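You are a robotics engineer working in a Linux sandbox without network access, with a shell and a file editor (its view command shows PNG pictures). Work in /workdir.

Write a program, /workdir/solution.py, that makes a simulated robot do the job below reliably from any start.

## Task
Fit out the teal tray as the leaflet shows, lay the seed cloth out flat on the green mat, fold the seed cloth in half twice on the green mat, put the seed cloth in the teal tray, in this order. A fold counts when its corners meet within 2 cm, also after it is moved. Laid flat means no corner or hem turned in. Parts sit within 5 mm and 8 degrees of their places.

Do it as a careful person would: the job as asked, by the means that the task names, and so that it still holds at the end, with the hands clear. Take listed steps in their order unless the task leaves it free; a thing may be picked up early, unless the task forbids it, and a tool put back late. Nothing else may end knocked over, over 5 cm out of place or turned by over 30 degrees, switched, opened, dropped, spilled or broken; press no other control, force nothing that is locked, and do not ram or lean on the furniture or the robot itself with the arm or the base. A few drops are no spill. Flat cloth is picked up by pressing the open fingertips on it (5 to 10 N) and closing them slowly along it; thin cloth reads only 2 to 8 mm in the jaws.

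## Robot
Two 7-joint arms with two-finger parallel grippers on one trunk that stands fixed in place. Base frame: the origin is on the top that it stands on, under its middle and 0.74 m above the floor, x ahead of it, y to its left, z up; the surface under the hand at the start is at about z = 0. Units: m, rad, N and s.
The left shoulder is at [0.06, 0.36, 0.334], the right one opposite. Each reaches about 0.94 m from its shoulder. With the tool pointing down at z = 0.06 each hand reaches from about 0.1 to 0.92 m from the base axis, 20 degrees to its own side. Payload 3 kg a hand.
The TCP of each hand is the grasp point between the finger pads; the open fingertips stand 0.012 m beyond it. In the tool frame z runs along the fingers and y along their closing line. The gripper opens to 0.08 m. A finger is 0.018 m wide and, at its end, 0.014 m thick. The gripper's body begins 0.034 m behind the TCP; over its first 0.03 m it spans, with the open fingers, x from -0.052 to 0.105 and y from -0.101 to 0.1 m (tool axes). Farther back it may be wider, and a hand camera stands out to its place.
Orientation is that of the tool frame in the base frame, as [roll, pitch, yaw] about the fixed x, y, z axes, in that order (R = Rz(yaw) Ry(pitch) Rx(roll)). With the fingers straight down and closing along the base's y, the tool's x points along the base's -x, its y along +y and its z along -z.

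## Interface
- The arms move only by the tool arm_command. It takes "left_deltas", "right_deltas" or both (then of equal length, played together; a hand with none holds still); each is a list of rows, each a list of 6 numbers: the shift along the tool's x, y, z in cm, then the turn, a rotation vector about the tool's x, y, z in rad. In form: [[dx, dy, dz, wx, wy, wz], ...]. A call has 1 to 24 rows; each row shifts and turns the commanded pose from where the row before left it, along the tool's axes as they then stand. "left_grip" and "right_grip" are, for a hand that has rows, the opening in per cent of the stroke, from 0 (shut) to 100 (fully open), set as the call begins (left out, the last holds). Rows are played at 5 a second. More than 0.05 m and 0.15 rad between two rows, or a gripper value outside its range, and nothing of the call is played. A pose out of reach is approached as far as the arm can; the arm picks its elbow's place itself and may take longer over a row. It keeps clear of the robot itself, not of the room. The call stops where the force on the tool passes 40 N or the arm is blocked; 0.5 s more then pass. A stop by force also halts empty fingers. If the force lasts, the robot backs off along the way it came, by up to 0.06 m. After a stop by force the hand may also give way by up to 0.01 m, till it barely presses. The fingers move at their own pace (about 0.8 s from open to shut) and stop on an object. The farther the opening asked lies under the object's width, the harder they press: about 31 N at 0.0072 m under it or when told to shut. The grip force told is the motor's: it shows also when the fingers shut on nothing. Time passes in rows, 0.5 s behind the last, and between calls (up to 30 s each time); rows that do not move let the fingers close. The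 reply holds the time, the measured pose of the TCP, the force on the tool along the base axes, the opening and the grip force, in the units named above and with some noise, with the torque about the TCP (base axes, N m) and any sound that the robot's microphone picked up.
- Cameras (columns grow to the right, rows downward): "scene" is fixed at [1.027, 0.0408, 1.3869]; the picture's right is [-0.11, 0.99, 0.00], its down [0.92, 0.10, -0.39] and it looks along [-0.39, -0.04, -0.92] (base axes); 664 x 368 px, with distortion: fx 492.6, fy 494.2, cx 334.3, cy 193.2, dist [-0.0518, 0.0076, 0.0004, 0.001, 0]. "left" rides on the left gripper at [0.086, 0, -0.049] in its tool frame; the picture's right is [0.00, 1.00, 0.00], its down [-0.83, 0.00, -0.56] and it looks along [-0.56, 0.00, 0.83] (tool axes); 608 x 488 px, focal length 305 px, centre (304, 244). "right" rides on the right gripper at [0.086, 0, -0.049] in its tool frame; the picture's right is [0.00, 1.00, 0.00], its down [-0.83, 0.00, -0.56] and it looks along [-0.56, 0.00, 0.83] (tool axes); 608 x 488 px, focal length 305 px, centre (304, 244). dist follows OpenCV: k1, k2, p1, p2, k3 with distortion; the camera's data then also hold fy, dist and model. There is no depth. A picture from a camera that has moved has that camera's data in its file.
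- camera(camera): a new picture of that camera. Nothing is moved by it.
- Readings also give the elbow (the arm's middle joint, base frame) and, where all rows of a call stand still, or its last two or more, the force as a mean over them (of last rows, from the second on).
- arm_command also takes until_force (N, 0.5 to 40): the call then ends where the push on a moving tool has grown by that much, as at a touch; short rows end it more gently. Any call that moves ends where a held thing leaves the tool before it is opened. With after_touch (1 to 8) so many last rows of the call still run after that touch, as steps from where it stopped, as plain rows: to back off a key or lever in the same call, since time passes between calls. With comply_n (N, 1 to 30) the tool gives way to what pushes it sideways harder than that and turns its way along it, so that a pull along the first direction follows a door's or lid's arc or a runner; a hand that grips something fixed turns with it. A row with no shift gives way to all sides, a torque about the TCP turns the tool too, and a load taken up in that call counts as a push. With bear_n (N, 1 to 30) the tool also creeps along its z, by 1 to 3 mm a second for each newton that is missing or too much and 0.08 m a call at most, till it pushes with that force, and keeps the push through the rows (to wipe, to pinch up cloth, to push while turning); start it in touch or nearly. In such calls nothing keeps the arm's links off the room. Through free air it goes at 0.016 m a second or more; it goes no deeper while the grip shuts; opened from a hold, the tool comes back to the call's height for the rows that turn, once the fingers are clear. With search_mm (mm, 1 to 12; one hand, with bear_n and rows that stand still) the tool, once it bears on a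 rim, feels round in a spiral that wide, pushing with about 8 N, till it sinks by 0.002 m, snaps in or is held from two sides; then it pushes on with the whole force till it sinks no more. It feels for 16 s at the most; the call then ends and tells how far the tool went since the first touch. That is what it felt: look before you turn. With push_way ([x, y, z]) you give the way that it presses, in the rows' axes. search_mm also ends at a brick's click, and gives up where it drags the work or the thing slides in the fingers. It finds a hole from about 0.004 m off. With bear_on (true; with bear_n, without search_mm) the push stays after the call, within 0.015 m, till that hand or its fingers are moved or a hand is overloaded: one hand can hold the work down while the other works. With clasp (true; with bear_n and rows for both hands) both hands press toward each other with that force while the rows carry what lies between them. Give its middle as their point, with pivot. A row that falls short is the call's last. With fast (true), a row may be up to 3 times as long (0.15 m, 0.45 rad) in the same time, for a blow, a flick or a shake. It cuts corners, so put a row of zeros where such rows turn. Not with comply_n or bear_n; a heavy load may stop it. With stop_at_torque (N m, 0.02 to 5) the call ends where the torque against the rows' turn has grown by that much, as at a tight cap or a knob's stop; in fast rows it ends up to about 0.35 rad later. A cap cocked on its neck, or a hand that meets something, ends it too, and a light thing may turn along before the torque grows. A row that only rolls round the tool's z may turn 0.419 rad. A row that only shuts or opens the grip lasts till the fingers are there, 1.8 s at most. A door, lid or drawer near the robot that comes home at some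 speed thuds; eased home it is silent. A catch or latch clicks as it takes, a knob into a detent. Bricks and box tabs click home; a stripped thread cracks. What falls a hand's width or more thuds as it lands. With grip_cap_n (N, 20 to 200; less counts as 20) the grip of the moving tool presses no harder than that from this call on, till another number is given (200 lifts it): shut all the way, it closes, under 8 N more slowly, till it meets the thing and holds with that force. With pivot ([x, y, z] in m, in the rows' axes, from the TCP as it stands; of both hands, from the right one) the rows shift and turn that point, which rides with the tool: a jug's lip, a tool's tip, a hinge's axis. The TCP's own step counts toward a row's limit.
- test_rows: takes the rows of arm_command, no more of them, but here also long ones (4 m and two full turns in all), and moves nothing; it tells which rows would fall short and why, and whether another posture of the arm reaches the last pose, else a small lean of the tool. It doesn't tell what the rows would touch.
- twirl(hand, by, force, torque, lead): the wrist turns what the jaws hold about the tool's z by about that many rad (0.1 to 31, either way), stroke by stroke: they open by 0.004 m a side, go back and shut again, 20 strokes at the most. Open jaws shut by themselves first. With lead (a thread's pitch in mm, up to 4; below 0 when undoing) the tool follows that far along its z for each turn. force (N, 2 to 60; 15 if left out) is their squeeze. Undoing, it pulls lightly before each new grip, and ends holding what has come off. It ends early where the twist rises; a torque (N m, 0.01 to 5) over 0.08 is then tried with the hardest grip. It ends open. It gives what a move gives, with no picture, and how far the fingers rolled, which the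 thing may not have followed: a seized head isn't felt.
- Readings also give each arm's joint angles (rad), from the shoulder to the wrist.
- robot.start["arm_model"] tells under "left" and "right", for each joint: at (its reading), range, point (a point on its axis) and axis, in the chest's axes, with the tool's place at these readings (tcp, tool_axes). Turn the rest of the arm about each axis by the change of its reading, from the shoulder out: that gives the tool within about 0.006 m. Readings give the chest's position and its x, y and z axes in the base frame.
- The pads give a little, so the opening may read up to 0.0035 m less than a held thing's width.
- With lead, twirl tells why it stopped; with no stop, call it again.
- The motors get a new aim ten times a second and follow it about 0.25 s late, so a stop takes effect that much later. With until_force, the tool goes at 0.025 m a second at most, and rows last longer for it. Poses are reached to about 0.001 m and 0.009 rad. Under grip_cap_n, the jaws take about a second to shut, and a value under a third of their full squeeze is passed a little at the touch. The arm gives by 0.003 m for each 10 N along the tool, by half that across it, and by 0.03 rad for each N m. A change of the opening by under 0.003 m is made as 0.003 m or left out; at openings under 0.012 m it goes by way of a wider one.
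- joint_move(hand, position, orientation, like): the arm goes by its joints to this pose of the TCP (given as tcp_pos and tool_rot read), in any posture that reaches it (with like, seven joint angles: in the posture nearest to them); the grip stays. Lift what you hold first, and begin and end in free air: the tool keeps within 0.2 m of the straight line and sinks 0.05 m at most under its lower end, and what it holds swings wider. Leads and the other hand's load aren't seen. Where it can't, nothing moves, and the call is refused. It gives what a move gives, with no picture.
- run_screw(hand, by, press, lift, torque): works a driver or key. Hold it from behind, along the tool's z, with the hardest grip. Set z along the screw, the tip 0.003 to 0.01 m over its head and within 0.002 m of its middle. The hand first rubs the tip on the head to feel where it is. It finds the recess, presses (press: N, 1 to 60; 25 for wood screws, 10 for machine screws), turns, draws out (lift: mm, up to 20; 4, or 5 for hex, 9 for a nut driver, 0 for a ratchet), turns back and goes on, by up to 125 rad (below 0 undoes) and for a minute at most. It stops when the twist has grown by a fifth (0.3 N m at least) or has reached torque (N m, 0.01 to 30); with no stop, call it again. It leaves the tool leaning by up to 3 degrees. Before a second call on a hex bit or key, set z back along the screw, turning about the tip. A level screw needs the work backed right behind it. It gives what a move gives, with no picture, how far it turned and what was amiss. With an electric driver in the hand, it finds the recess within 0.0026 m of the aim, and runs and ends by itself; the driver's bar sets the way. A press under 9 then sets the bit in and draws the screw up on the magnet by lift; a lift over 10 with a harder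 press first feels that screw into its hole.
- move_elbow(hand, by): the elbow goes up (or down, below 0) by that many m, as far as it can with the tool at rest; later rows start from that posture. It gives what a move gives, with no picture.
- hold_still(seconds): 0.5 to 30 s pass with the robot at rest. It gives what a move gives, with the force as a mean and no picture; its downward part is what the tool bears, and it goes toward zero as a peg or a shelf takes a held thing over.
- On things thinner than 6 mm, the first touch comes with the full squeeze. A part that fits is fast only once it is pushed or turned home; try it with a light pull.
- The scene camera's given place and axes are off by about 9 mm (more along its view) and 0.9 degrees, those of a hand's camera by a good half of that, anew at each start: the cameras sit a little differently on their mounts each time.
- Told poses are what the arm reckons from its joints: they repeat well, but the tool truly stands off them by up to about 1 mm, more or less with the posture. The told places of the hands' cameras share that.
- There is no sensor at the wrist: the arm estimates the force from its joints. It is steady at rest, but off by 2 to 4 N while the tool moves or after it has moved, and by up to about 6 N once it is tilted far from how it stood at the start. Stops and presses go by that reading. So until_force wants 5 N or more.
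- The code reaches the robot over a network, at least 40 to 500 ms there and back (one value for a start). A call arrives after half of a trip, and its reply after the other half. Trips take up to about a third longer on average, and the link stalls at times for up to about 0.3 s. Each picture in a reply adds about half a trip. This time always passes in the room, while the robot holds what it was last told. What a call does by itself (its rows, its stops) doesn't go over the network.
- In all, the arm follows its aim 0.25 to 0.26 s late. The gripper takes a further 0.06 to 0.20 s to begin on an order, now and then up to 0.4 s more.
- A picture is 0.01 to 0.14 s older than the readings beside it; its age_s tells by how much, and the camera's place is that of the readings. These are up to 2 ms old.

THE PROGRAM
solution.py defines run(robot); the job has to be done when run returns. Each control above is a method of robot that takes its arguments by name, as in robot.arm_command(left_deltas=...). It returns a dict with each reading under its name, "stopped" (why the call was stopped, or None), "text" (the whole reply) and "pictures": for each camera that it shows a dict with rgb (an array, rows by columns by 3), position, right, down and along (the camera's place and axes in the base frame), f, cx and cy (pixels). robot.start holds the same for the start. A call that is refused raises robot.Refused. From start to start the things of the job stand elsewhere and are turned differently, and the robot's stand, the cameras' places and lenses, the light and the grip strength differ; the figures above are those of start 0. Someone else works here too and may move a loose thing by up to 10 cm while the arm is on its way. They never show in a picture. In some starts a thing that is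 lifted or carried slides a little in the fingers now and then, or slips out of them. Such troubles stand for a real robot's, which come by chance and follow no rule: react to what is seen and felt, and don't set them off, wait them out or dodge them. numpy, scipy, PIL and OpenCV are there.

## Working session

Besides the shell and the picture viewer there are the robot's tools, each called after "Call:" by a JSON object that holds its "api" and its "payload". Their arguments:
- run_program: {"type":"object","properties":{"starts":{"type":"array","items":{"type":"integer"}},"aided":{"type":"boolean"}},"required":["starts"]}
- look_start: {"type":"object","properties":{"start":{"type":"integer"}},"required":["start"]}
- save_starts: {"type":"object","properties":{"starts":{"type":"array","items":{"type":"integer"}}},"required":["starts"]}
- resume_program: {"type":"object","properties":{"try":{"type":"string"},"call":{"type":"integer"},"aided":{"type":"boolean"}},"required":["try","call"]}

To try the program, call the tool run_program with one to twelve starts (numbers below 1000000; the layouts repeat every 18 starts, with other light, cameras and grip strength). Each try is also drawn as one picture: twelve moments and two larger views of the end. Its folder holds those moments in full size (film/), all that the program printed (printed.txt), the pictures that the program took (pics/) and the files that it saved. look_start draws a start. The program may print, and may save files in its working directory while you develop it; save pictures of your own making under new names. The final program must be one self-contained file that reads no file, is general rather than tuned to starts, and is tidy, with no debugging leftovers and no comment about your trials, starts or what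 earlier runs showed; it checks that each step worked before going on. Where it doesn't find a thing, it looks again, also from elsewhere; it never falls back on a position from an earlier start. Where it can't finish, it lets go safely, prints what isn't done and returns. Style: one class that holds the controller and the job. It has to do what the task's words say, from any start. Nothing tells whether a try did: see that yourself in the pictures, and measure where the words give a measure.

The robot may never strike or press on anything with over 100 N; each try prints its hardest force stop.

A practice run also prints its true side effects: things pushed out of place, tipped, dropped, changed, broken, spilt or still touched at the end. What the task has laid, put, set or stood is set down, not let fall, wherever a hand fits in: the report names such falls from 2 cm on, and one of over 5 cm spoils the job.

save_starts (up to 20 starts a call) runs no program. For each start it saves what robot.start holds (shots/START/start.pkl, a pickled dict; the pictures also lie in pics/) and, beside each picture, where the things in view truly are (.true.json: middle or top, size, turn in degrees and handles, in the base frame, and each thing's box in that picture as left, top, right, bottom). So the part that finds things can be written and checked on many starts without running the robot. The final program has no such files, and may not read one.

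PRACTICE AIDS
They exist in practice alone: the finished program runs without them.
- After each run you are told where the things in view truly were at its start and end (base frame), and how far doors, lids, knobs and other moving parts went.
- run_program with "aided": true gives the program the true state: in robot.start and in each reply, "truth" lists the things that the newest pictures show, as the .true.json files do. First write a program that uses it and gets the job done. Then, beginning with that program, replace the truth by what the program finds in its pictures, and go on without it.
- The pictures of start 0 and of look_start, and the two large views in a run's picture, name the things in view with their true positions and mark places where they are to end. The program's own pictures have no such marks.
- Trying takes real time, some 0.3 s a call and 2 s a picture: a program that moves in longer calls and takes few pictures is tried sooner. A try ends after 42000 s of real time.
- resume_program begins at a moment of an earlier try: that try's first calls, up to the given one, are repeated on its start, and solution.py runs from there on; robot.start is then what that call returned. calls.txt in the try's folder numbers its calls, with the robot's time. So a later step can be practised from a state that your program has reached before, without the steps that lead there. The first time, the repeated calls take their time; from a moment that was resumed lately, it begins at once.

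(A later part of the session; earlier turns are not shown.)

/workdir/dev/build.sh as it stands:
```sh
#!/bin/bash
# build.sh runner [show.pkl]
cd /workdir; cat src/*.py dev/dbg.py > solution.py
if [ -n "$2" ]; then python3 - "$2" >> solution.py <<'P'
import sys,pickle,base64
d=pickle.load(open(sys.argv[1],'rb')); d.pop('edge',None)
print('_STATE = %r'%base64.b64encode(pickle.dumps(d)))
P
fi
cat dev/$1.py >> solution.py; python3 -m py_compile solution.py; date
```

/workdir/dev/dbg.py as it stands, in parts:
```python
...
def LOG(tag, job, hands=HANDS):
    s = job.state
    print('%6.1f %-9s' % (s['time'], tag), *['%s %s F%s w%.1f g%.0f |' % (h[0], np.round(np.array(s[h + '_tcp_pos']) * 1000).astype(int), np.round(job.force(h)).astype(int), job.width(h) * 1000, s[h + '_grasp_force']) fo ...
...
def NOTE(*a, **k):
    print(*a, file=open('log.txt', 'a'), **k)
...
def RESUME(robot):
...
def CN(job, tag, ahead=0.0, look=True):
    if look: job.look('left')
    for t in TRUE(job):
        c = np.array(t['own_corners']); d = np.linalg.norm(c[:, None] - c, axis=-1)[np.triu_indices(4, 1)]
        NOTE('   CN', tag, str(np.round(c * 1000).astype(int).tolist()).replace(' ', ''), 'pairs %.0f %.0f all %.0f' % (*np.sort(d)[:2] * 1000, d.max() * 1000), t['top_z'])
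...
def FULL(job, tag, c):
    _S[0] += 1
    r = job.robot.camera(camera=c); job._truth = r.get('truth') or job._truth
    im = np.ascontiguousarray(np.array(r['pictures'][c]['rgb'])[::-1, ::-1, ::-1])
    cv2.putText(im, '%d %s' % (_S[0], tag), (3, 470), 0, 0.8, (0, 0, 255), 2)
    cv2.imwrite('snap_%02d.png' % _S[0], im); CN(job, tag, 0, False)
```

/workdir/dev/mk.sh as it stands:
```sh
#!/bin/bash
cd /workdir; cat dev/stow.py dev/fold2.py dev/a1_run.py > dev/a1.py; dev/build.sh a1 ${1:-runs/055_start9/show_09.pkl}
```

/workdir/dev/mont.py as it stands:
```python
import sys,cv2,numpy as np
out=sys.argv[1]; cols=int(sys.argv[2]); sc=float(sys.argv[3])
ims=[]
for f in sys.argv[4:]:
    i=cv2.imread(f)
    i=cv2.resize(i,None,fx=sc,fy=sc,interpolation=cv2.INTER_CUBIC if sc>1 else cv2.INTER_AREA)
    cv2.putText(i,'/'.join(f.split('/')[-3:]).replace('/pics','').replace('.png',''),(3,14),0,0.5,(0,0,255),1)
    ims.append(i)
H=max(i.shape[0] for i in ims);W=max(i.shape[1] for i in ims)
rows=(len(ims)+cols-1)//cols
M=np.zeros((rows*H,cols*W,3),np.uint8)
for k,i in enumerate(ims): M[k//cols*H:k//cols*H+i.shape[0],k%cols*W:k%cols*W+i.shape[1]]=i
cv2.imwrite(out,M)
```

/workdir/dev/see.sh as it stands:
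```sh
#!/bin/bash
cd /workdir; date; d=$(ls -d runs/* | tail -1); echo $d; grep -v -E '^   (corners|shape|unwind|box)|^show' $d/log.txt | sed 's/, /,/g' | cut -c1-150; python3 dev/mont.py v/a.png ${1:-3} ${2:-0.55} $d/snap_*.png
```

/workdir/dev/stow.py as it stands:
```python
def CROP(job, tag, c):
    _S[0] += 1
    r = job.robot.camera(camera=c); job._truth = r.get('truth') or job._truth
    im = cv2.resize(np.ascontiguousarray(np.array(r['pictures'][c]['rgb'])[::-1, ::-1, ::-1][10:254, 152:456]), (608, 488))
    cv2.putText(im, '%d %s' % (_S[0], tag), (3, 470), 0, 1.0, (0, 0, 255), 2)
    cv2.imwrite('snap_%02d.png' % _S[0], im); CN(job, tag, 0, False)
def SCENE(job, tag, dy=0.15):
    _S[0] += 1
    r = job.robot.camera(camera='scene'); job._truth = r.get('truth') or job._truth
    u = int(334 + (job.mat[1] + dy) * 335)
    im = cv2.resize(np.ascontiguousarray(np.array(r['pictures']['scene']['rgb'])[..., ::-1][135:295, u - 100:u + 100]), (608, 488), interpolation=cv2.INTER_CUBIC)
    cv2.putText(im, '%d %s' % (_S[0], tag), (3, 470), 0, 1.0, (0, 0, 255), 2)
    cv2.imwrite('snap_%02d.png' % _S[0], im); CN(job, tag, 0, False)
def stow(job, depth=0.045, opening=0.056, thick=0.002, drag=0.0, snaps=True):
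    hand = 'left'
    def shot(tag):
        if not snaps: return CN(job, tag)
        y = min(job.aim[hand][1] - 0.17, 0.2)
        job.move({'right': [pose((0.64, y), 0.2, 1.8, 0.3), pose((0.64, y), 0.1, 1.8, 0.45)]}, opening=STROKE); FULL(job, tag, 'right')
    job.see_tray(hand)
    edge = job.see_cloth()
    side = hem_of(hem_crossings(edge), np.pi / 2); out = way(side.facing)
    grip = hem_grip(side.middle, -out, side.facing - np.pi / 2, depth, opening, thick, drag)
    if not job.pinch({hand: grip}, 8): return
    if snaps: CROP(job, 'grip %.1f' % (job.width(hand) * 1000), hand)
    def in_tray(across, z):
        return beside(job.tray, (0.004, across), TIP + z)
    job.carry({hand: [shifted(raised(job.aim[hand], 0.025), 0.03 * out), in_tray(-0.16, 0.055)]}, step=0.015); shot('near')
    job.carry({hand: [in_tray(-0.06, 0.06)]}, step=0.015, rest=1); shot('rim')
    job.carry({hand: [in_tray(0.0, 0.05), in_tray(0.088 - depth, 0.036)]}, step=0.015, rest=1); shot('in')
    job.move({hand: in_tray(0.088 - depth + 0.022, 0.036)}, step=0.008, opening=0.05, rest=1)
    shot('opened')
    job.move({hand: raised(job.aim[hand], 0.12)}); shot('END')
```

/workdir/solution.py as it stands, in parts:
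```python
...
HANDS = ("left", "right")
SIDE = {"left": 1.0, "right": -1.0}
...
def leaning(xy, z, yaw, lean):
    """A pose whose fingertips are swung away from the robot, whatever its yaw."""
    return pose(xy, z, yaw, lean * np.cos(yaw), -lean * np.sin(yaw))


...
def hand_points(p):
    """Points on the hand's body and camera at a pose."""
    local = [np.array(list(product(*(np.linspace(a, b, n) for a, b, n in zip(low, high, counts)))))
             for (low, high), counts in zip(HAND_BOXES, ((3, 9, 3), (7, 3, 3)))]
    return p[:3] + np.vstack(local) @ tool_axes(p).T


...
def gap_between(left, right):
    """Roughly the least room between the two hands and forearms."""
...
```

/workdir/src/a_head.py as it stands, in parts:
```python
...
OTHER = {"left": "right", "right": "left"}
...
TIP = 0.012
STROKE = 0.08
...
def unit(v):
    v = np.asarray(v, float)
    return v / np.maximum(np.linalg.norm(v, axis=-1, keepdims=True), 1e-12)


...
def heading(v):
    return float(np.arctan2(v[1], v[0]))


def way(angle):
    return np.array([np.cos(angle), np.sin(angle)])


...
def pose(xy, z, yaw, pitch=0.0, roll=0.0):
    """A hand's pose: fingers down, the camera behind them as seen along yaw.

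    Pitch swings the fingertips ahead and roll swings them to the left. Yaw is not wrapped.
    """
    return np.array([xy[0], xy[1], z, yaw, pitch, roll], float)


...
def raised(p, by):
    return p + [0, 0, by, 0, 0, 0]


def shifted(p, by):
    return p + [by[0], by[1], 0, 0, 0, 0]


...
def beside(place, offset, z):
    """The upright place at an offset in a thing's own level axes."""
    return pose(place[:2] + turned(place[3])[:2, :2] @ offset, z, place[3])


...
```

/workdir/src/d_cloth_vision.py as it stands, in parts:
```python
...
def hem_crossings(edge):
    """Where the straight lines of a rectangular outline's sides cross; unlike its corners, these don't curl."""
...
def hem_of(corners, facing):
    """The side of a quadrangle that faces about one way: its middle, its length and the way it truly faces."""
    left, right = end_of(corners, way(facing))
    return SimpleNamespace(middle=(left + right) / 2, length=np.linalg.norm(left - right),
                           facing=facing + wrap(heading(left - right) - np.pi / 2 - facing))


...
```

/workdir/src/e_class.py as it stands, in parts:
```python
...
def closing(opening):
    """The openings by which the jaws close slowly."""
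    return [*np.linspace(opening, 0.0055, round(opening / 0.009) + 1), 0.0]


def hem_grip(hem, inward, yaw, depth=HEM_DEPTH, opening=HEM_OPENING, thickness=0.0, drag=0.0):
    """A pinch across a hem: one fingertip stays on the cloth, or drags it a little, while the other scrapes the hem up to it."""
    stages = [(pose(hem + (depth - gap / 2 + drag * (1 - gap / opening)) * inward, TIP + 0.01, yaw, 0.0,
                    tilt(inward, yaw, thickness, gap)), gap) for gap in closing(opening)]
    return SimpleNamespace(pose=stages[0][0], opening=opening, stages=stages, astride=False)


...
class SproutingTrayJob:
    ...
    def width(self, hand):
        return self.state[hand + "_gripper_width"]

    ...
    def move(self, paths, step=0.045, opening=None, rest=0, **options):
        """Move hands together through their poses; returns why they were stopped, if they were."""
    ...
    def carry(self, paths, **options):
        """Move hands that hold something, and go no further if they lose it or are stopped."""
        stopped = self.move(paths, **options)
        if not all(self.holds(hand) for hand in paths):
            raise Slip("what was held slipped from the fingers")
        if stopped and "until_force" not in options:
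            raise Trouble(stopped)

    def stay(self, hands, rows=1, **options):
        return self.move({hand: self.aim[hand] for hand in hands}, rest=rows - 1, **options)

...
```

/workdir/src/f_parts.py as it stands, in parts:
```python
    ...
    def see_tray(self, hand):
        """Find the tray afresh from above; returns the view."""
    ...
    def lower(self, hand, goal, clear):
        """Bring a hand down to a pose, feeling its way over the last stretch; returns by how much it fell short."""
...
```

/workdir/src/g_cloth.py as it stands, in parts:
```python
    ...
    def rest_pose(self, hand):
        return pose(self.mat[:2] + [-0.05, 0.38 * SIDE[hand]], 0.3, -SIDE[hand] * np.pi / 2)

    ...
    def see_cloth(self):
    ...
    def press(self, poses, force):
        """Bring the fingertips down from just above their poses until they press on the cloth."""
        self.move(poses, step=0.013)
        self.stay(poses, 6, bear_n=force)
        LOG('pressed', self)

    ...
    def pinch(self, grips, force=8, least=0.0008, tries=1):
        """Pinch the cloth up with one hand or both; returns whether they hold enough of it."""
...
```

View /workdir/v/a.png

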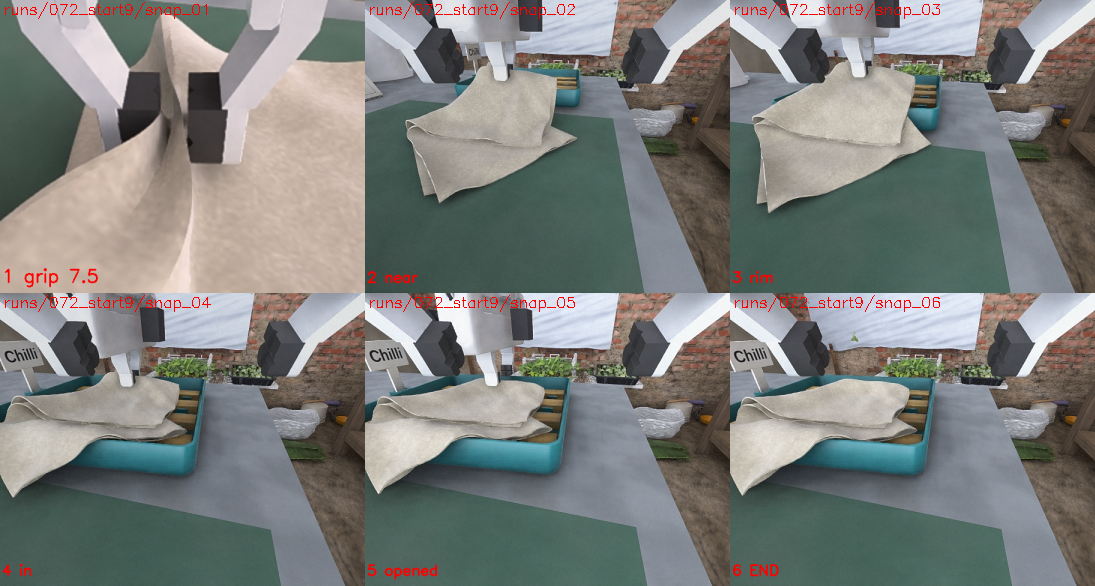

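```bash
cd /workdir && for r in 061 062 063 064; do echo == $r; grep -v -E '^   (corners|shape|unwind|box|tray)|^show' runs/${r}_*/log.txt | sed 's/, /,/g' | cut -c1-125 | head -24; done; tail -32 runs/064_*/solution.py | cut -c1-170 | head -24
```

```text
== 061
 675.0 pressed   l [550 150  14] F[0 0 2] w44.1 g0 | r [ 460 -375  301] F[ 1  0 -1] w80.0 g0 |  rt10
      [548.3 146.2  13.8   6.5   4.  -29.6] -32.0 [0.5 1.6 3.9] [-0.03,0.05,0.0]
      [547.7 142.5  13.6   8.4   4.  -41.6] -38.0 [0.7 2.1 9. ] [0.14,0.14,0.18]
      [547.9 138.6  13.8   5.9  -7.  -43.6] -46.0 [-0.9  1.3  8.3] [0.08,-0.06,0.08]
      [548.3 135.4  14.1   6.4   3.  -50.6] -53.0 [-0.3  2.   7.4] [0.04,-0.05,0.1]
      [547.8 128.3  14.3   8.4   3.  -55.6] -53.0 [0.  2.1 6.5] [0.14,-0.07,0.09]
   CN up [[613,-152,7],[584,156,15],[601,113,59],[616,-145,5]] pairs 8 64 all 309 0.059
 693.4 pressed   l [460 385 300] F[0 0 2] w29.9 g0 | r [ 550 -143   13] F[-4 -1  9] w44.1 g0 |  rt50
      [ 550.4 -143.8   13.6  -29.6   -0.    52.6] 60.0 [ -3.  -11.3  13.7] [-0.69,0.2,-0.01]
      [ 549.9 -134.4   13.9  -15.4    2.    71.6] 71.0 [-2.5 -7.2 10.1] [-0.6,0.19,0.1]
      [ 549.9 -132.2   14.1  -20.7   -1.    88.6] 86.0 [ 2.   1.1 -1.2] [-0.11,0.3,0.15]
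      [ 551.4 -128.4   13.8  -24.6   -0.   101.6] 100.0 [-1.6 -4.2 15.8] [-0.23,0.31,0.18]
FORCE {'step': 0.0112,'rest': 1,'bear_n': 12,'opening': 0.0} time: 699.7 | left_tcp_pos: [0.4603,0.3851,0.2995] | left_tool_r
      [ 550.5 -121.3   14.2  -17.2    4.   101.6] 100.0 [1.3 0.6 0.6] [0.06,0.16,0.15]
   CN up [[604,-147,31],[604,160,4],[607,154,25],[611,-136,36]] pairs 14 22 all 308 0.046
== 062
 675.2 pressed   l [461 384 300] F[0 0 1] w80.0 g0 | r [ 548 -142   13] F[1 0 4] w43.8 g0 |  rt11
 682.0 pinch     l [461 384 300] F[0 0 1] w80.0 g0 | r [ 546 -121   14] F[-2 -3 12] w2.6 g41 |  rt32
 683.0 lifted    l [461 384 300] F[0 0 1] w80.0 g0 | r [ 545 -121   24] F[0 1 0] w2.6 g41 |  rt34
   CN pinched [[599,-146,25],[616,160,1],[616,165,9],[602,-144,28]] pairs 5 9 all 312 0.031
   far [543. 164.] -4.669 0.157 near [ 536. -154.] -1.599
   CN over [[612,83,94],[616,160,1],[616,165,9],[616,96,83]] pairs 9 17 all 121 0.098
 690.2 laid      l [461 384 300] F[0 0 1] w80.0 g0 | r [555 128  19] F[ 0 -1  1] w2.6 g42 |  rt56
   CN laid [[607,131,37],[612,167,1],[612,171,12],[594,163,14]] pairs 12 20 all 51 0.037
   CN open [[607,152,6],[613,166,1],[613,173,5],[597,165,8]] pairs 8 16 all 22 0.028
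 698.3 pressed   l [461 384 300] F[0 1 1] w80.0 g0 | r [558  81  16] F[-1  1  3] w0.0 g32 |  rt71
 701.6 swept     r [555 119  16] F[ 1 -1  8] w80.0 g0 |  rt81
   CN swept [[618,146,6],[614,162,1],[614,168,3],[606,160,7]] pairs 6 10 all 23 0.021
 708.4 pressed   l [461 384 300] F[0 1 1] w80.0 g0 | r [495  77  16] F[1 0 3] w0.0 g32 |  rt91
 711.6 swept     r [491 115  16] F[ 0 -3  6] w80.0 g0 |  rt100
   CN swept [[618,142,6],[613,159,1],[613,165,3],[606,157,7]] pairs 6 9 all 24 0.022
 718.5 pressed   l [461 384 300] F[-1  1  2] w80.0 g0 | r [604  82  17] F[-1 -1  4] w0.0 g30 |  rt112
 721.6 swept     r [601 121  18] F[1 0 3] w80.0 g0 |  rt121
   CN swept [[620,141,6],[614,157,1],[614,163,3],[608,155,7]] pairs 6 9 all 23 0.022
   CN FOLDED [[620,141,6],[614,157,1],[614,163,3],[608,155,7]] pairs 6 9 all 23 0.022
 745.2 pressed   l [480  74  14] F[-2  1  5] w60.3 g1 | r [ 459 -374  300] F[ 1  2 -1] w80.0 g0 |  rt143
 754.3 pinch     l [514  75  18] F[ 1 -2 10] w3.2 g23 | r [ 459 -374  300] F[ 1  2 -1] w80.0 g0 |  rt169
 755.3 lifted    l [513  77  28] F[ 1 -1  0] w2.3 g41 | r [ 459 -374  300] F[ 1  2 -1] w80.0 g0 |  rt173
   CN grip 2.3 [[621,146,7],[642,153,1],[643,160,3],[637,152,6]] pairs 7 7 all 26 0.033
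   CN half [[622,142,7],[645,138,1],[648,143,3],[635,143,7]] pairs 6 13 all 26 0.071
== 063
 674.2 pressed   l [520   3  16] F[ 0 -1  1] w80.0 g0 | r [ 460 -376  301] F[ 1  0 -1] w80.0 g0 |  rt10
   CN dragged [[609,-152,7],[611,160,1],[610,164,9],[612,-145,5]] pairs 8 9 all 316 0.011
   CN left [[609,-152,7],[611,160,1],[611,164,9],[611,-145,5]] pairs 8 9 all 316 0.011
   ends [453.   4.] [611.   5.]
 689.2 pressed   l [468   3  16] F[-1  1  5] w44.1 g0 | r [601   4  16] F[ 0 -1  6] w44.1 g0 |  rt29
   CN pressed [[609,-153,7],[610,160,1],[610,165,8],[612,-145,5]] pairs 9 9 all 318 0.011
 697.1 pinch     l [465   4  16] F[ 1  2 10] w5.5 g8 | r [603   4  16] F[-2  2 11] w3.5 g9 |  rt58
 698.1 lifted    l [463   5  27] F[2 0 1] w5.5 g8 | r [602   3  25] F[ 1  1 -1] w2.9 g6 |  rt61
   CN pinched2 [[606,-139,7],[610,143,1],[610,146,8],[609,-132,5]] pairs 8 8 all 285 0.029
   CN turned [[583,6,1],[609,23,1],[641,-72,34],[628,-60,38]] pairs 18 31 all 106 0.193
 714.2 laid      l [475  73  25] F[-1 -1  1] w5.2 g7 | r [475 -64  24] F[1 1 1] w2.9 g6 |  rt120
   CN FOLDED [[660,4,1],[662,19,7],[615,-76,7],[603,-73,1]] pairs 14 16 all 109 0.028
   CN free [[660,4,1],[662,19,7],[615,-76,7],[603,-73,1]] pairs 14 16 all 109 0.028
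== 064
   ends [460.   4.] [619.   3.]
 675.1 pressed   l [475   4  16] F[0 0 3] w44.1 g0 | r [610   3  16] F[ 0 -1  5] w44.1 g0 |  rt13
   CN pressed [[614,-155,6],[615,162,1],[616,166,9],[617,-148,5]] pairs 8 9 all 321 0.011
 682.8 pinch     l [472   4  16] F[1 1 8] w4.9 g10 | r [612   3  17] F[ 0  0 13] w2.6 g41 |  rt37
 684.3 cap       l [472   4  16] F[1 1 7] w4.9 g10 | r [612   3  17] F[ 0  0 13] w2.6 g41 |  rt43
0.072,0.953,-2.637]
right_elbow: [0.322,-0.2162,0.4661]
left joints allow a turn about the tool's z of: [5.411,-2.094]
right joints allow a turn about the tool's z of: [5.061,-1.396]
chest position: [-0.0001,0.0001,0.334]
chest axes: [[1.0,0.0,0.0003],[0.0,1.0,0.0],[-0.0003,0.0,1.0]]
 686.6 ease      l [472   4  16] F[0 0 1] w4.9 g10 | r [611   3  19] F[0 0 1] w3.5 g3 |  rt50
 692.2 again     l [472   4  16] F[0 0 1] w4.9 g10 | r [611   3  19] F[0 0 1] w2.6 g41 |  rt66
 693.3 lifted    l [470   5  28] F[1 0 0] w4.9 g10 | r [610   2  26] F[0 0 0] w2.6 g41 |  rt69
   CN pinched2 [[621,-132,7],[616,147,1],[621,144,8],[626,-107,2]] pairs 9 26 all 279 0.029
   CN turned [[611,-17,1],[619,-4,1],[640,-74,34],[629,-71,54]] pairs 15 23 all 86 0.19
 708.9 laid      l [476  74  24] F[0 0 2] w4.9 g9 | r [475 -65  24] F[ 4  1 -1] w2.3 g41 |  rt126
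   CN FOLDED [[660,2,1],[659,8,7],[620,-73,4],[596,-78,1]] pairs 9 25 all 107 0.027
   CN free [[660,2,1],[659,8,7],[620,-73,4],[596,-78,1]] pairs 9 25 all 107 0.027
    grips = {'left': plain_grip(R, t, None, PP), 'right': plain_grip(F, t + np.pi, None, PP)}
    _press = job.press
    def press(*a): _press(*a); crop('pressed')
    job.press = press
    ok = job.pinch(grips, tries=1); job.press = _press
    if not ok: return False
    crop('pinched2')
    span = np.linalg.norm((job.measured('left') - job.measured('right'))[:3])
    def line(mid, z, turn, lean=0.0, P=P):
        out = {}
        for h in HANDS:
            p = leaning(mid - SIDE[h] * span / 2 * way(turn), z, turn + np.pi * (h == 'right'), lean); p[4] += P; out[h] = p
        return out
    def through(*stops):
        L = [line(*s) for s in stops]; return {h: [l[h] for l in L] for h in HANDS}
    M = R + span / 2 * u; Q = -np.pi / 2
    job.carry(through((M, 0.06, t, 0, PP), (M, 0.19, t, 0, PP)), step=0.015, rest=1)
    job.carry(through(*[(M + k * (m + [0.12, 0] - M), 0.19, t + k * (Q - t), 0, PP) for k in np.linspace(0, 1, 9)[1:]]), step=0.02)
    shot('turned')
    job.carry(through((m + [0.25, 0], 0.19, Q, 0.3), (m + [0.25, 0], 0.11, Q, 0.3)), step=0.02, rest=2)
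    job.carry(through((m + [0.2, 0], 0.075, Q, 0.3), (m + [0.02, 0], 0.035, Q), (m + [-0.035, 0], 0.024, Q)), step=0.015); LOG('laid', job)
    job.let_go(HANDS)
    return True
```

```bash
cd /workdir && grep -n -E 'arm_command|camera' runs/071_start9/calls.txt | tail -12 | cut -c1-110; python3 - <<'E'
s=open('dev/stow.py').read()
s=s[:s.index('def stow(')]+'''def turn_stack(job, edge, by, to, hand='left'):
    c = hem_crossings(edge); mid = c.mean(0); y0 = -np.pi / 2 - by / 2
    p = pose(mid, TIP + 0.016, y0)
    job.move({OTHER[hand]: job.rest_pose(OTHER[hand])})
    job.move({hand: [raised(p, 0.12), raised(p, 0.025)]}, opening=STROKE, rest=1)
    job.press({hand: p}, 6)
    job.move({hand: pose(to, job.aim[hand][2], y0 + by)}, step=0.008, bear_n=6, rest=1); LOG('turned', job, [hand])
    job.move({hand: raised(job.aim[hand], 0.1)}); CN(job, 'rotated')

def stow(job, depth=0.055, opening=0.064, thick=0.002, drag=0.0, snaps=True):
    hand = 'left'
    def shot(tag):
        if not snaps: return CN(job, tag)
        y = min(job.aim[hand][1] - 0.17, 0.2)
        job.move({'right': [pose((0.64, y), 0.2, 1.8, 0.3), pose((0.64, y), 0.1, 1.8, 0.45)]}, opening=STROKE); FULL(job, tag, 'right')
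    job.see_tray(hand)
    edge = job.see_cloth()
    turn_stack(job, edge, job.tray[3] + np.pi / 2 - hem_of(hem_crossings(edge), np.pi).facing, job.mat[:2] + [0.04, 0.02])
    edge = job.see_cloth()
    side = hem_of(hem_crossings(edge), np.pi / 2); out = way(side.facing)
    grip = hem_grip(side.middle, -out, side.facing - np.pi / 2, depth, opening, thick, drag)
    if not job.pinch({hand: grip}, 10): return
    if snaps: FULL(job, 'grip %.1f' % (job.width(hand) * 1000), hand)
    def in_tray(across, z, roll=0.0):
        return beside(job.tray, (0.004, across), TIP + z) + [0, 0, 0, 0, 0, roll]
    job.carry({hand: [shifted(raised(job.aim[hand], 0.02), 0.03 * out), in_tray(-0.16, 0.045)]}, step=0.015); shot('near')
    job.carry({hand: [in_tray(-0.06, 0.05)]}, step=0.015, rest=1); shot('rim')
    job.carry({hand: [in_tray(0.0, 0.045), in_tray(0.088 - depth, 0.036)]}, step=0.015, rest=1); shot('in')
    job.move({hand: in_tray(0.088 - depth + 0.026, 0.036)}, step=0.008, opening=0.06, rest=1)
    shot('opened')
    job.move({hand: raised(job.aim[hand], 0.12)}); shot('END')
'''
open('dev/stow.py','w').write(s)
E
cat > dev/a1_run.py <<'E'

def run(robot):
    job = RESUME(robot)
    try:
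        stow(job)
    except Trouble as e:
        NOTE('TROUBLE', e)
E
dev/mk.sh
```

```text
429:429 714.8 s camera
430:430 718.5 s arm_command
431:431 723.2 s arm_command
432:432 723.3 s camera
433:433 724.6 s arm_command
434:434 726.0 s arm_command
435:435 728.9 s arm_command
436:436 729.0 s camera
437:437 729.1 s camera
440:440 736.6 s camera
441:441 738.6 s arm_command
442:442 738.7 s camera
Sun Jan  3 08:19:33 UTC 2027
```

Call:
{"api": "resume_program", "payload": {"try": "071_start9", "call": 435, "aided": true}}

```text
start 9: the program ran to its end; ended at 807 s after 47 calls; force stops 0; side effects: none; picture: runs/073_start9/film.png
truly, at the start (base frame, m): teal tray middle [0.514, 0.329, 0.016], turned 95.0 degrees; bamboo lath middle [0.581, -0.47, 0.011], turned -138.0 degrees; bamboo lath middle [0.539, -0.342, 0.022], turned 90.0 degrees; bamboo lath middle [0.539, -0.288, 0.022], turned 90.0 degrees; bamboo lath middle [0.509, -0.213, 0.016], turned 76.0 degrees; white seed label middle [0.37, -0.286, 0.049], turned 90.0 degrees; seed cloth middle [0.452, -0.017, 0.021], its own corners [[0.558, -0.043, 0.018], [0.473, -0.025, 0.001], [0.359, -0.014, 0.001], [0.484, -0.042, 0.034]], 17% lying open; green mat top [0.51, 0.005, 0.0], turned 90.0 degrees; teal tray top [0.521, 0.33, 0.016], turned 95.0 degrees; parts board middle [0.509, -0.315, 0.014], turned 90.0 degrees; leaflet middle [0.163, -0.013, 0.133], turned 91.0 degrees
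truly, at the end (base frame, m): teal tray middle [0.514, 0.329, 0.016], turned 95.0 degrees; bamboo lath middle [0.528, 0.253, 0.01], turned -85.0 degrees; bamboo lath middle [0.524, 0.304, 0.01], turned 95.0 degrees; bamboo lath middle [0.518, 0.356, 0.01], turned 95.0 degrees; bamboo lath middle [0.511, 0.407, 0.01], turned 96.0 degrees; white seed label middle [0.399, 0.318, 0.053], turned 94.0 degrees; seed cloth middle [0.522, 0.328, 0.022], its own corners [[0.459, 0.243, 0.019], [0.46, 0.243, 0.022], [0.437, 0.266, 0.023], [0.456, 0.25, 0.018]], 26% lying open; green mat top [0.51, 0.005, 0.0], turned 90.0 degrees; teal tray top [0.521, 0.33, 0.016], turned 95.0 degrees
```

```bash
cd /workdir && dev/see.sh 3 0.6
```

```text
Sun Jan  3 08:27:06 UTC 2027
runs/073_start9
 732.1 SHORT right [ 0.5   -0.496  0.38   0.3    0.     0.   ] off 175 [ 1.3  -0.69 -1.01  2.28 -0.6   1.34 -0.29] [0.083,-0.5411,0.6049] stopped in r
   tray [520.9 330.6] 5.3 ([0.521,0.33,0.016],95.0)
 755.5 pressed   l [543  -4  16] F[1 0 2] w80.0 g0 | r [ 460 -375  301] F[ 1 -1 -1] w79.5 g0 |  rt260
 758.6 turned    l [550  24  16] F[1 0 5] w80.0 g0 |  rt276
   CN rotated [[486,-62,1],[485,-63,6],[482,-62,13],[476,-47,2]] pairs 5 8 all 20 0.021
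 774.9 pressed   l [548  76  14] F[-1  1  7] w63.8 g0 | r [ 459 -376  300] F[ 0  0 -1] w79.5 g0 |  rt294
 782.4 pinch     l [548  55  16] F[1 1 3] w14.2 g0 | r [ 459 -376  300] F[ 0  0 -1] w79.5 g0 | stopped in row 2 (left hand): the held thing left the t
 784.6 lifted    l [548  55  30] F[-1  0  2] w4.1 g41 | r [ 459 -376  300] F[ 0  0 -1] w79.5 g0 |  rt334
   CN grip 4.1 [[477,-61,1],[477,-61,5],[466,-43,12],[470,-44,2]] pairs 4 11 all 24 0.049
   CN near [[471,65,1],[471,65,5],[456,84,6],[464,82,1]] pairs 4 10 all 25 0.074
   CN rim [[466,166,1],[466,165,3],[446,177,33],[461,171,4]] pairs 2 8 all 39 0.08
   CN in [[459,243,19],[460,243,22],[437,267,25],[455,251,18]] pairs 3 9 all 33 0.066
   CN opened [[459,243,19],[460,243,22],[437,266,23],[456,250,18]] pairs 3 8 all 33 0.048
   CN END [[459,243,19],[460,243,22],[437,266,23],[456,250,18]] pairs 3 8 all 33 0.048
```

View /workdir/v/a.png

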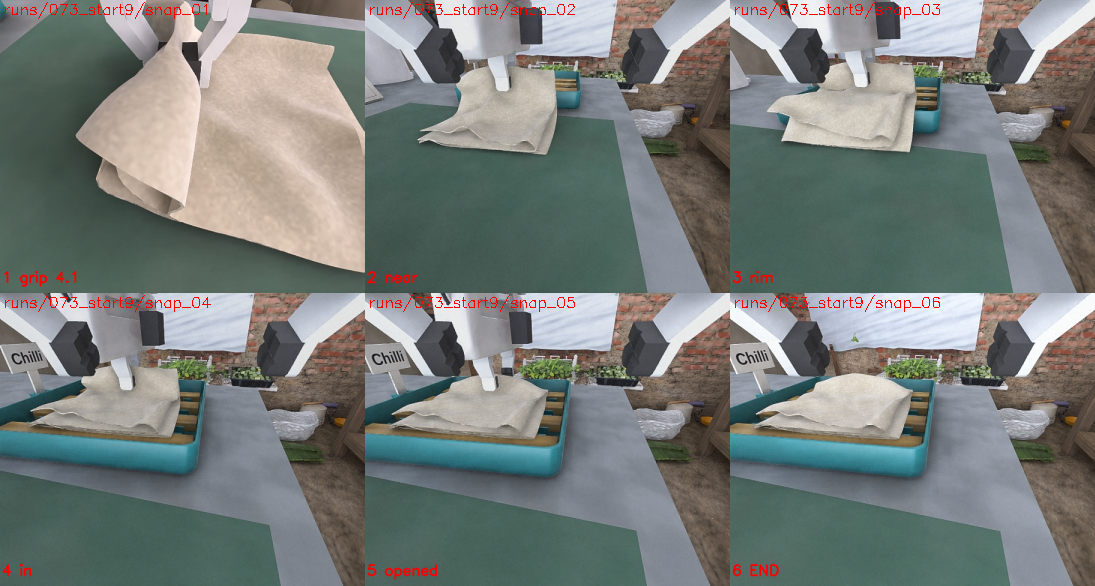

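```bash
cd /workdir && cp dev/stow.py dev/old/stow_s2.py && python3 - <<'E'
s=open('dev/stow.py').read()
s=s[:s.index('def stow(')]+'''def stow(job, inset=0.02, opening=0.07, snaps=True):
    hand = 'left'
    def shot(tag):
        return SCENE(job, tag, 0.25) if snaps else CN(job, tag)
    edge = job.see_cloth()
    c = hem_crossings(edge); K = c[np.argmax(c @ way(0.75 * np.pi))]; d = unit(c.mean(0) - K)
    p = pose(K + inset * d, TIP + 0.0012, heading(d))
    job.move({'right': job.rest_pose('right')})
    job.move({hand: [raised(p, 0.12), raised(p, 0.025)]}, opening=opening, rest=1)
    job.lower(hand, p, 0.008)
    if snaps: CROP(job, 'astride', hand)
    for o in closing(opening)[1:]: job.stay([hand], 1, opening=o)
    LOG('shut', job, [hand])
    job.move({hand: shifted(raised(job.aim[hand], 0.02), -0.01 * d)}, step=0.01, rest=2); LOG('lifted', job, [hand])
    if snaps: FULL(job, 'grip %.1f' % (job.width(hand) * 1000), hand)
    def in_tray(x, y, z, yaw):
        return beside(job.tray, (x, y), z) + [0, 0, 0, yaw, 0, 0]
    job.carry({hand: [in_tray(0.06, -0.16, 0.065, -1.5)]}, step=0.015); shot('near')
    job.carry({hand: [in_tray(0.09, -0.05, 0.07, -1.6)]}, step=0.015, rest=1); shot('rim')
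    job.carry({hand: [in_tray(0.013, 0.007, 0.07, -1.0), in_tray(-0.064, 0.064, 0.07, -0.78)]}, step=0.015, rest=1); CN(job, 'in')
    job.stay([hand], 1, opening=0.04)
    job.move({hand: raised(job.aim[hand], 0.1)}); FULL(job, 'END', hand)
    job.move({hand: job.rest_pose(hand)}); shot('END')
'''
open('dev/stow.py','w').write(s)
E
dev/mk.sh
```

```text
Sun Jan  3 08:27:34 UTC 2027
```

Call:
{"api": "resume_program", "payload": {"try": "071_start9", "call": 435, "aided": true}}

```text
start 9: the program ran to its end; ended at 773 s after 33 calls; force stops 0; side effects: none; picture: runs/074_start9/film.png
truly, at the start (base frame, m): teal tray middle [0.514, 0.329, 0.016], turned 95.0 degrees; bamboo lath middle [0.581, -0.47, 0.011], turned -138.0 degrees; bamboo lath middle [0.539, -0.342, 0.022], turned 90.0 degrees; bamboo lath middle [0.539, -0.288, 0.022], turned 90.0 degrees; bamboo lath middle [0.509, -0.213, 0.016], turned 76.0 degrees; white seed label middle [0.37, -0.286, 0.049], turned 90.0 degrees; seed cloth middle [0.452, -0.017, 0.021], its own corners [[0.558, -0.043, 0.018], [0.473, -0.025, 0.001], [0.359, -0.014, 0.001], [0.484, -0.042, 0.034]], 17% lying open; green mat top [0.51, 0.005, 0.0], turned 90.0 degrees; teal tray top [0.521, 0.33, 0.016], turned 95.0 degrees; parts board middle [0.509, -0.315, 0.014], turned 90.0 degrees; leaflet middle [0.163, -0.013, 0.133], turned 91.0 degrees
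truly, at the end (base frame, m): teal tray middle [0.514, 0.329, 0.016], turned 95.0 degrees; bamboo lath middle [0.528, 0.253, 0.01], turned -85.0 degrees; bamboo lath middle [0.524, 0.304, 0.01], turned 95.0 degrees; bamboo lath middle [0.518, 0.356, 0.01], turned 95.0 degrees; bamboo lath middle [0.511, 0.407, 0.01], turned 96.0 degrees; white seed label middle [0.399, 0.318, 0.053], turned 94.0 degrees; seed cloth middle [0.5, 0.329, 0.021], its own corners [[0.57, 0.248, 0.018], [0.571, 0.248, 0.022], [0.571, 0.248, 0.028], [0.555, 0.243, 0.019]], 26% lying open; green mat top [0.51, 0.005, 0.0], turned 90.0 degrees; teal tray top [0.521, 0.33, 0.016], turned 95.0 degrees; parts board middle [0.509, -0.315, 0.014], turned 90.0 degrees
```

```bash
cd /workdir && dev/see.sh 3 0.6
```

```text
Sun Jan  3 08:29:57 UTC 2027
runs/074_start9
 746.0 lowered   l [476  62  13] F[0 0 1] w69.9 g0 |  rt14
   CN astride [[622,-78,1],[622,-78,6],[621,-81,13],[605,-85,2]] pairs 5 8 all 20 0.02
 757.2 shut      l [476  62  13] F[1 0 1] w2.9 g41 |  rt48
 758.8 lifted    l [469  68  33] F[1 1 1] w2.9 g41 |  rt54
   CN grip 2.9 [[608,-66,1],[608,-66,5],[607,-70,11],[592,-73,2]] pairs 4 7 all 18 0.047
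   CN near [[566,2,1],[566,1,5],[563,0,10],[552,12,2]] pairs 4 6 all 18 0.077
   CN rim [[604,108,1],[604,108,5],[602,105,9],[589,115,2]] pairs 4 5 all 18 0.08
   CN in [[570,247,17],[571,247,21],[573,247,28],[554,243,19]] pairs 4 7 all 21 0.078
   CN END [[570,248,18],[571,248,22],[571,248,28],[555,243,19]] pairs 4 6 all 19 0.038
   CN END [[570,248,18],[571,248,22],[571,248,28],[555,243,19]] pairs 4 6 all 19 0.038
```

View /workdir/v/a.png

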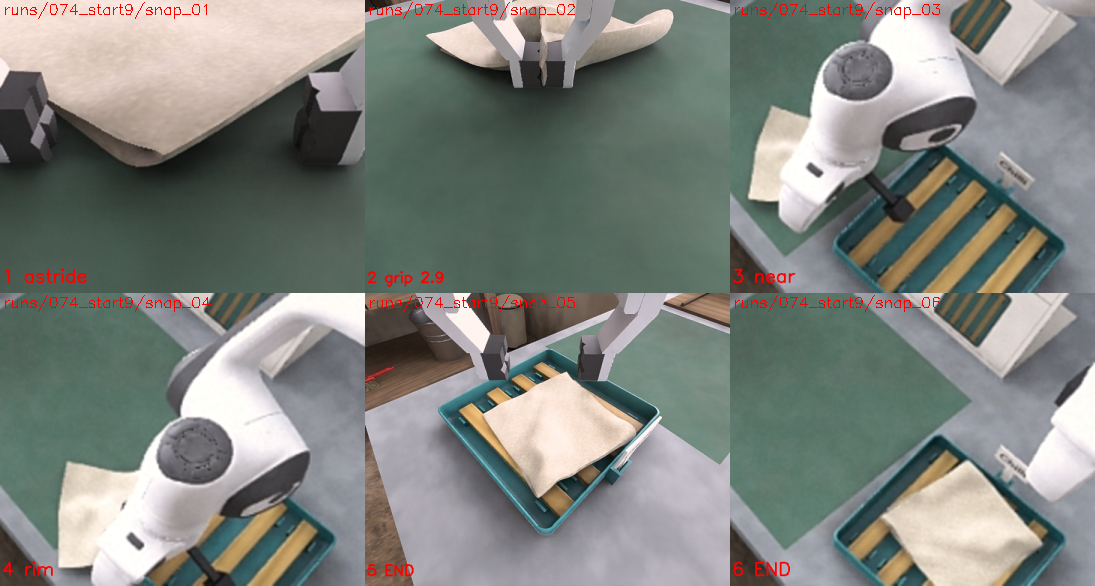

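```bash
cd /workdir && python3 - <<'E'
from solution import *
def line(mid,z,turn,P,rear,span=0.122,lean=0,drop=0.017):
    out={}
    for h in HANDS:
        p=leaning(mid+SIDE[h]*span/2*way(turn+np.pi/2),z,turn-SIDE[h]*np.pi/2,lean); p[4]+=P; out[h]=p
    out[rear][2]+=drop
    return out
for yc in (-0.095,-0.07,0.005,0.03,0.055):
  for rear in HANDS:
    t0=SIDE[rear]*np.pi/2; M=np.array([0.53,yc])
    print(yc,rear,'pinch %.0f'%(1000*gap_between(*line(M,0.016,t0,0.3,rear,drop=0.03).values())), *[ [round(1000*gap_between(*line(M+[0.1*k,0],0.17,(1-k)*t0,P,rear).values())) for k in (0,.25,.5,.75,1)] for P in (0.15,0.22,0.3,0.4)], 'lay', [round(1000*gap_between(*line(M+[a,0],0.1,0,P,rear,lean=l).values())) for P in (0.15,0.3) for a,l in ((0.23,0.3),(-0.03,0.45))])
for P in (0.15,0.2,0.3):
  for l in (0.3,0.45): print(P,l,round(hand_points(line(np.array([0.5,0]),0.028,0,P,'left',lean=l,drop=0)['left'])[:,2].min(),4))
E
cat src/c_parts_vision.py | sed -n '1,75p'
```

```text
-0.095 left pinch 14 [-19, 29, 29, 29, 29] [-1, 34, 34, 34, 34] [19, 41, 41, 41, 41] [39, 50, 50, 50, 50] lay [29, 29, 41, 41]
-0.095 right pinch 47 [-7, 10, 29, 29, 29] [32, 34, 34, 34, 34] [41, 41, 41, 41, 41] [50, 50, 50, 50, 50] lay [29, 29, 41, 41]
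-0.07 left pinch 21 [-14, 29, 29, 29, 29] [5, 34, 34, 34, 34] [26, 41, 41, 41, 41] [46, 50, 50, 50, 50] lay [29, 29, 41, 41]
-0.07 right pinch 47 [-7, 8, 29, 29, 29] [32, 34, 34, 34, 34] [41, 41, 41, 41, 41] [50, 50, 50, 50, 50] lay [29, 29, 41, 41]
0.005 left pinch 42 [1, 29, 29, 29, 29] [22, 34, 34, 34, 34] [41, 41, 41, 41, 41] [50, 50, 50, 50, 50] lay [29, 29, 41, 41]
0.005 right pinch 39 [-8, 2, 29, 29, 29] [20, 34, 34, 34, 34] [41, 41, 41, 41, 41] [50, 50, 50, 50, 50] lay [29, 29, 41, 41]
0.03 left pinch 47 [6, 29, 29, 29, 29] [28, 34, 34, 34, 34] [41, 41, 41, 41, 41] [50, 50, 50, 50, 50] lay [29, 29, 41, 41]
0.03 right pinch 32 [-8, 0, 26, 29, 29] [14, 34, 34, 34, 34] [36, 41, 41, 41, 41] [50, 50, 50, 50, 50] lay [29, 29, 41, 41]
0.055 left pinch 47 [11, 29, 29, 29, 29] [33, 34, 34, 34, 34] [41, 41, 41, 41, 41] [50, 50, 50, 50, 50] lay [29, 29, 41, 41]
0.055 right pinch 25 [-11, -2, 23, 29, 29] [9, 34, 34, 34, 34] [29, 41, 41, 41, 41] [50, 50, 50, 50, 50] lay [29, 29, 41, 41]
0.15 0.3 0.0254
0.15 0.45 0.0098
0.2 0.3 0.0235
0.2 0.45 0.008
0.3 0.3 0.0196
0.3 0.45 0.0043
# ---------------------------------------------------------------- the tray and its parts
# A thing's place is [x, y, z, yaw, pitch, roll] of its middle; a label's is that of its plate.

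FIXED = 1e-5


def tealness(view):
    red, blue = chroma(view.rgb, 0.8)
    return hide_fingers(view, ramp(red - blue, 0.15, 0.6))


def yellowness(view):
    red, blue = chroma(view.rgb, 0.8)
    return hide_fingers(view, np.clip(blue, 0.15, 0.6) * ramp(red, 0.1, 0.02))


def brownness(view):
    red, blue = chroma(view.rgb, 0.8)
    return hide_fingers(view, ramp(blue - red, 0.2, 0.36))


def whiteness(view):
    logs = np.log(cv2.GaussianBlur(view.rgb, (0, 0), 0.7) + 4)
    return cv2.morphologyEx(2 * logs.min(-1) - logs.max(-1), cv2.MORPH_CLOSE, np.ones((9, 9)))


def mean_map(views, images, grid, z):
    """What the views show, on average, on a level plane."""
    maps = np.array([sample(image, project(view, at(grid, z)), np.nan) for view, image in zip(views, images)])
    return (np.nansum(maps, 0) / np.maximum(np.isfinite(maps).sum(0), 1)).astype(np.float32)


def covered(cells, yaw, size, pitch):
    return ramp(size[:2] / 2 - np.abs(cells @ turned(yaw)[:2, :2]), -pitch / 2, pitch / 2).prod(-1).astype(np.float32)


def find_box(maps, grid, size, degrees):
    """The rectangle that holds most in one of some level maps ({z: map}): its mean there, and its place."""
    pitch = grid[1, 0, 0] - grid[0, 0, 0]
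    reach = np.ceil(np.hypot(*size[:2]) / 2 / pitch) * pitch
    cells = table_grid((-reach, -reach), (reach + pitch / 2,) * 2, pitch)
    found = []
    for yaw in np.radians(np.arange(-degrees, degrees, 3)):
        kernel = covered(cells, yaw, size, pitch)
        for z, level in maps.items():
            scores = cv2.filter2D(level, -1, kernel / kernel.sum(), borderType=cv2.BORDER_CONSTANT)
            found.append((scores.max(), pose(grid.reshape(-1, 2)[scores.argmax()], z, yaw)))
    return max(found, key=lambda option: option[0])


def box_edges(eye, size, inset=0.003, middle=(0.0, 0.0, 0.0), tops_only=False):
    """Points, tangents and outward ways along the edges that make a box's outline, in its thing's axes."""
    parts = [np.zeros((3, 0, 3))]
    for i, a, b in product(range(3), (-1, 1), (-1, 1)):
        along, first, second = np.roll(np.eye(3), -i, 0) * [[1], [a], [b]]
        shows = [(eye - middle) @ normal > size @ np.abs(normal) / 2 for normal in (first, second)]
        if shows[0] != shows[1] and size[i] > 2 * inset and (not tops_only or (first + second)[2] > 0):
            steps = np.linspace(-1, 1, int(np.clip(size[i] / 0.004, 6, 30)))[:, None] * (size[i] / 2 - inset)
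            parts.append(np.broadcast_arrays(middle + steps * along + (first + second) * size / 2, along, first + second))
    return np.concatenate(parts, 1)


def fit_thing(edges_from, views, images, guess, slack, reaches, least):
    """The place at which a thing's outline fits the pictures, and the share of it that fits."""
    place = guess = np.array(guess, float)
    for reach in reaches:
        edges = [edges_from((view.place - place[:3]) @ turned(*place[3:])) for view in views]

        def model(trial):
            axes = turned(*trial[3:]).T
            return [(view, points @ axes + trial[:3], *(ways @ axes)) for view, (points, *ways) in zip(views, edges)]

        place, share = fit_edges(model, place, guess, slack, images, reach, least)
    return place, share
```

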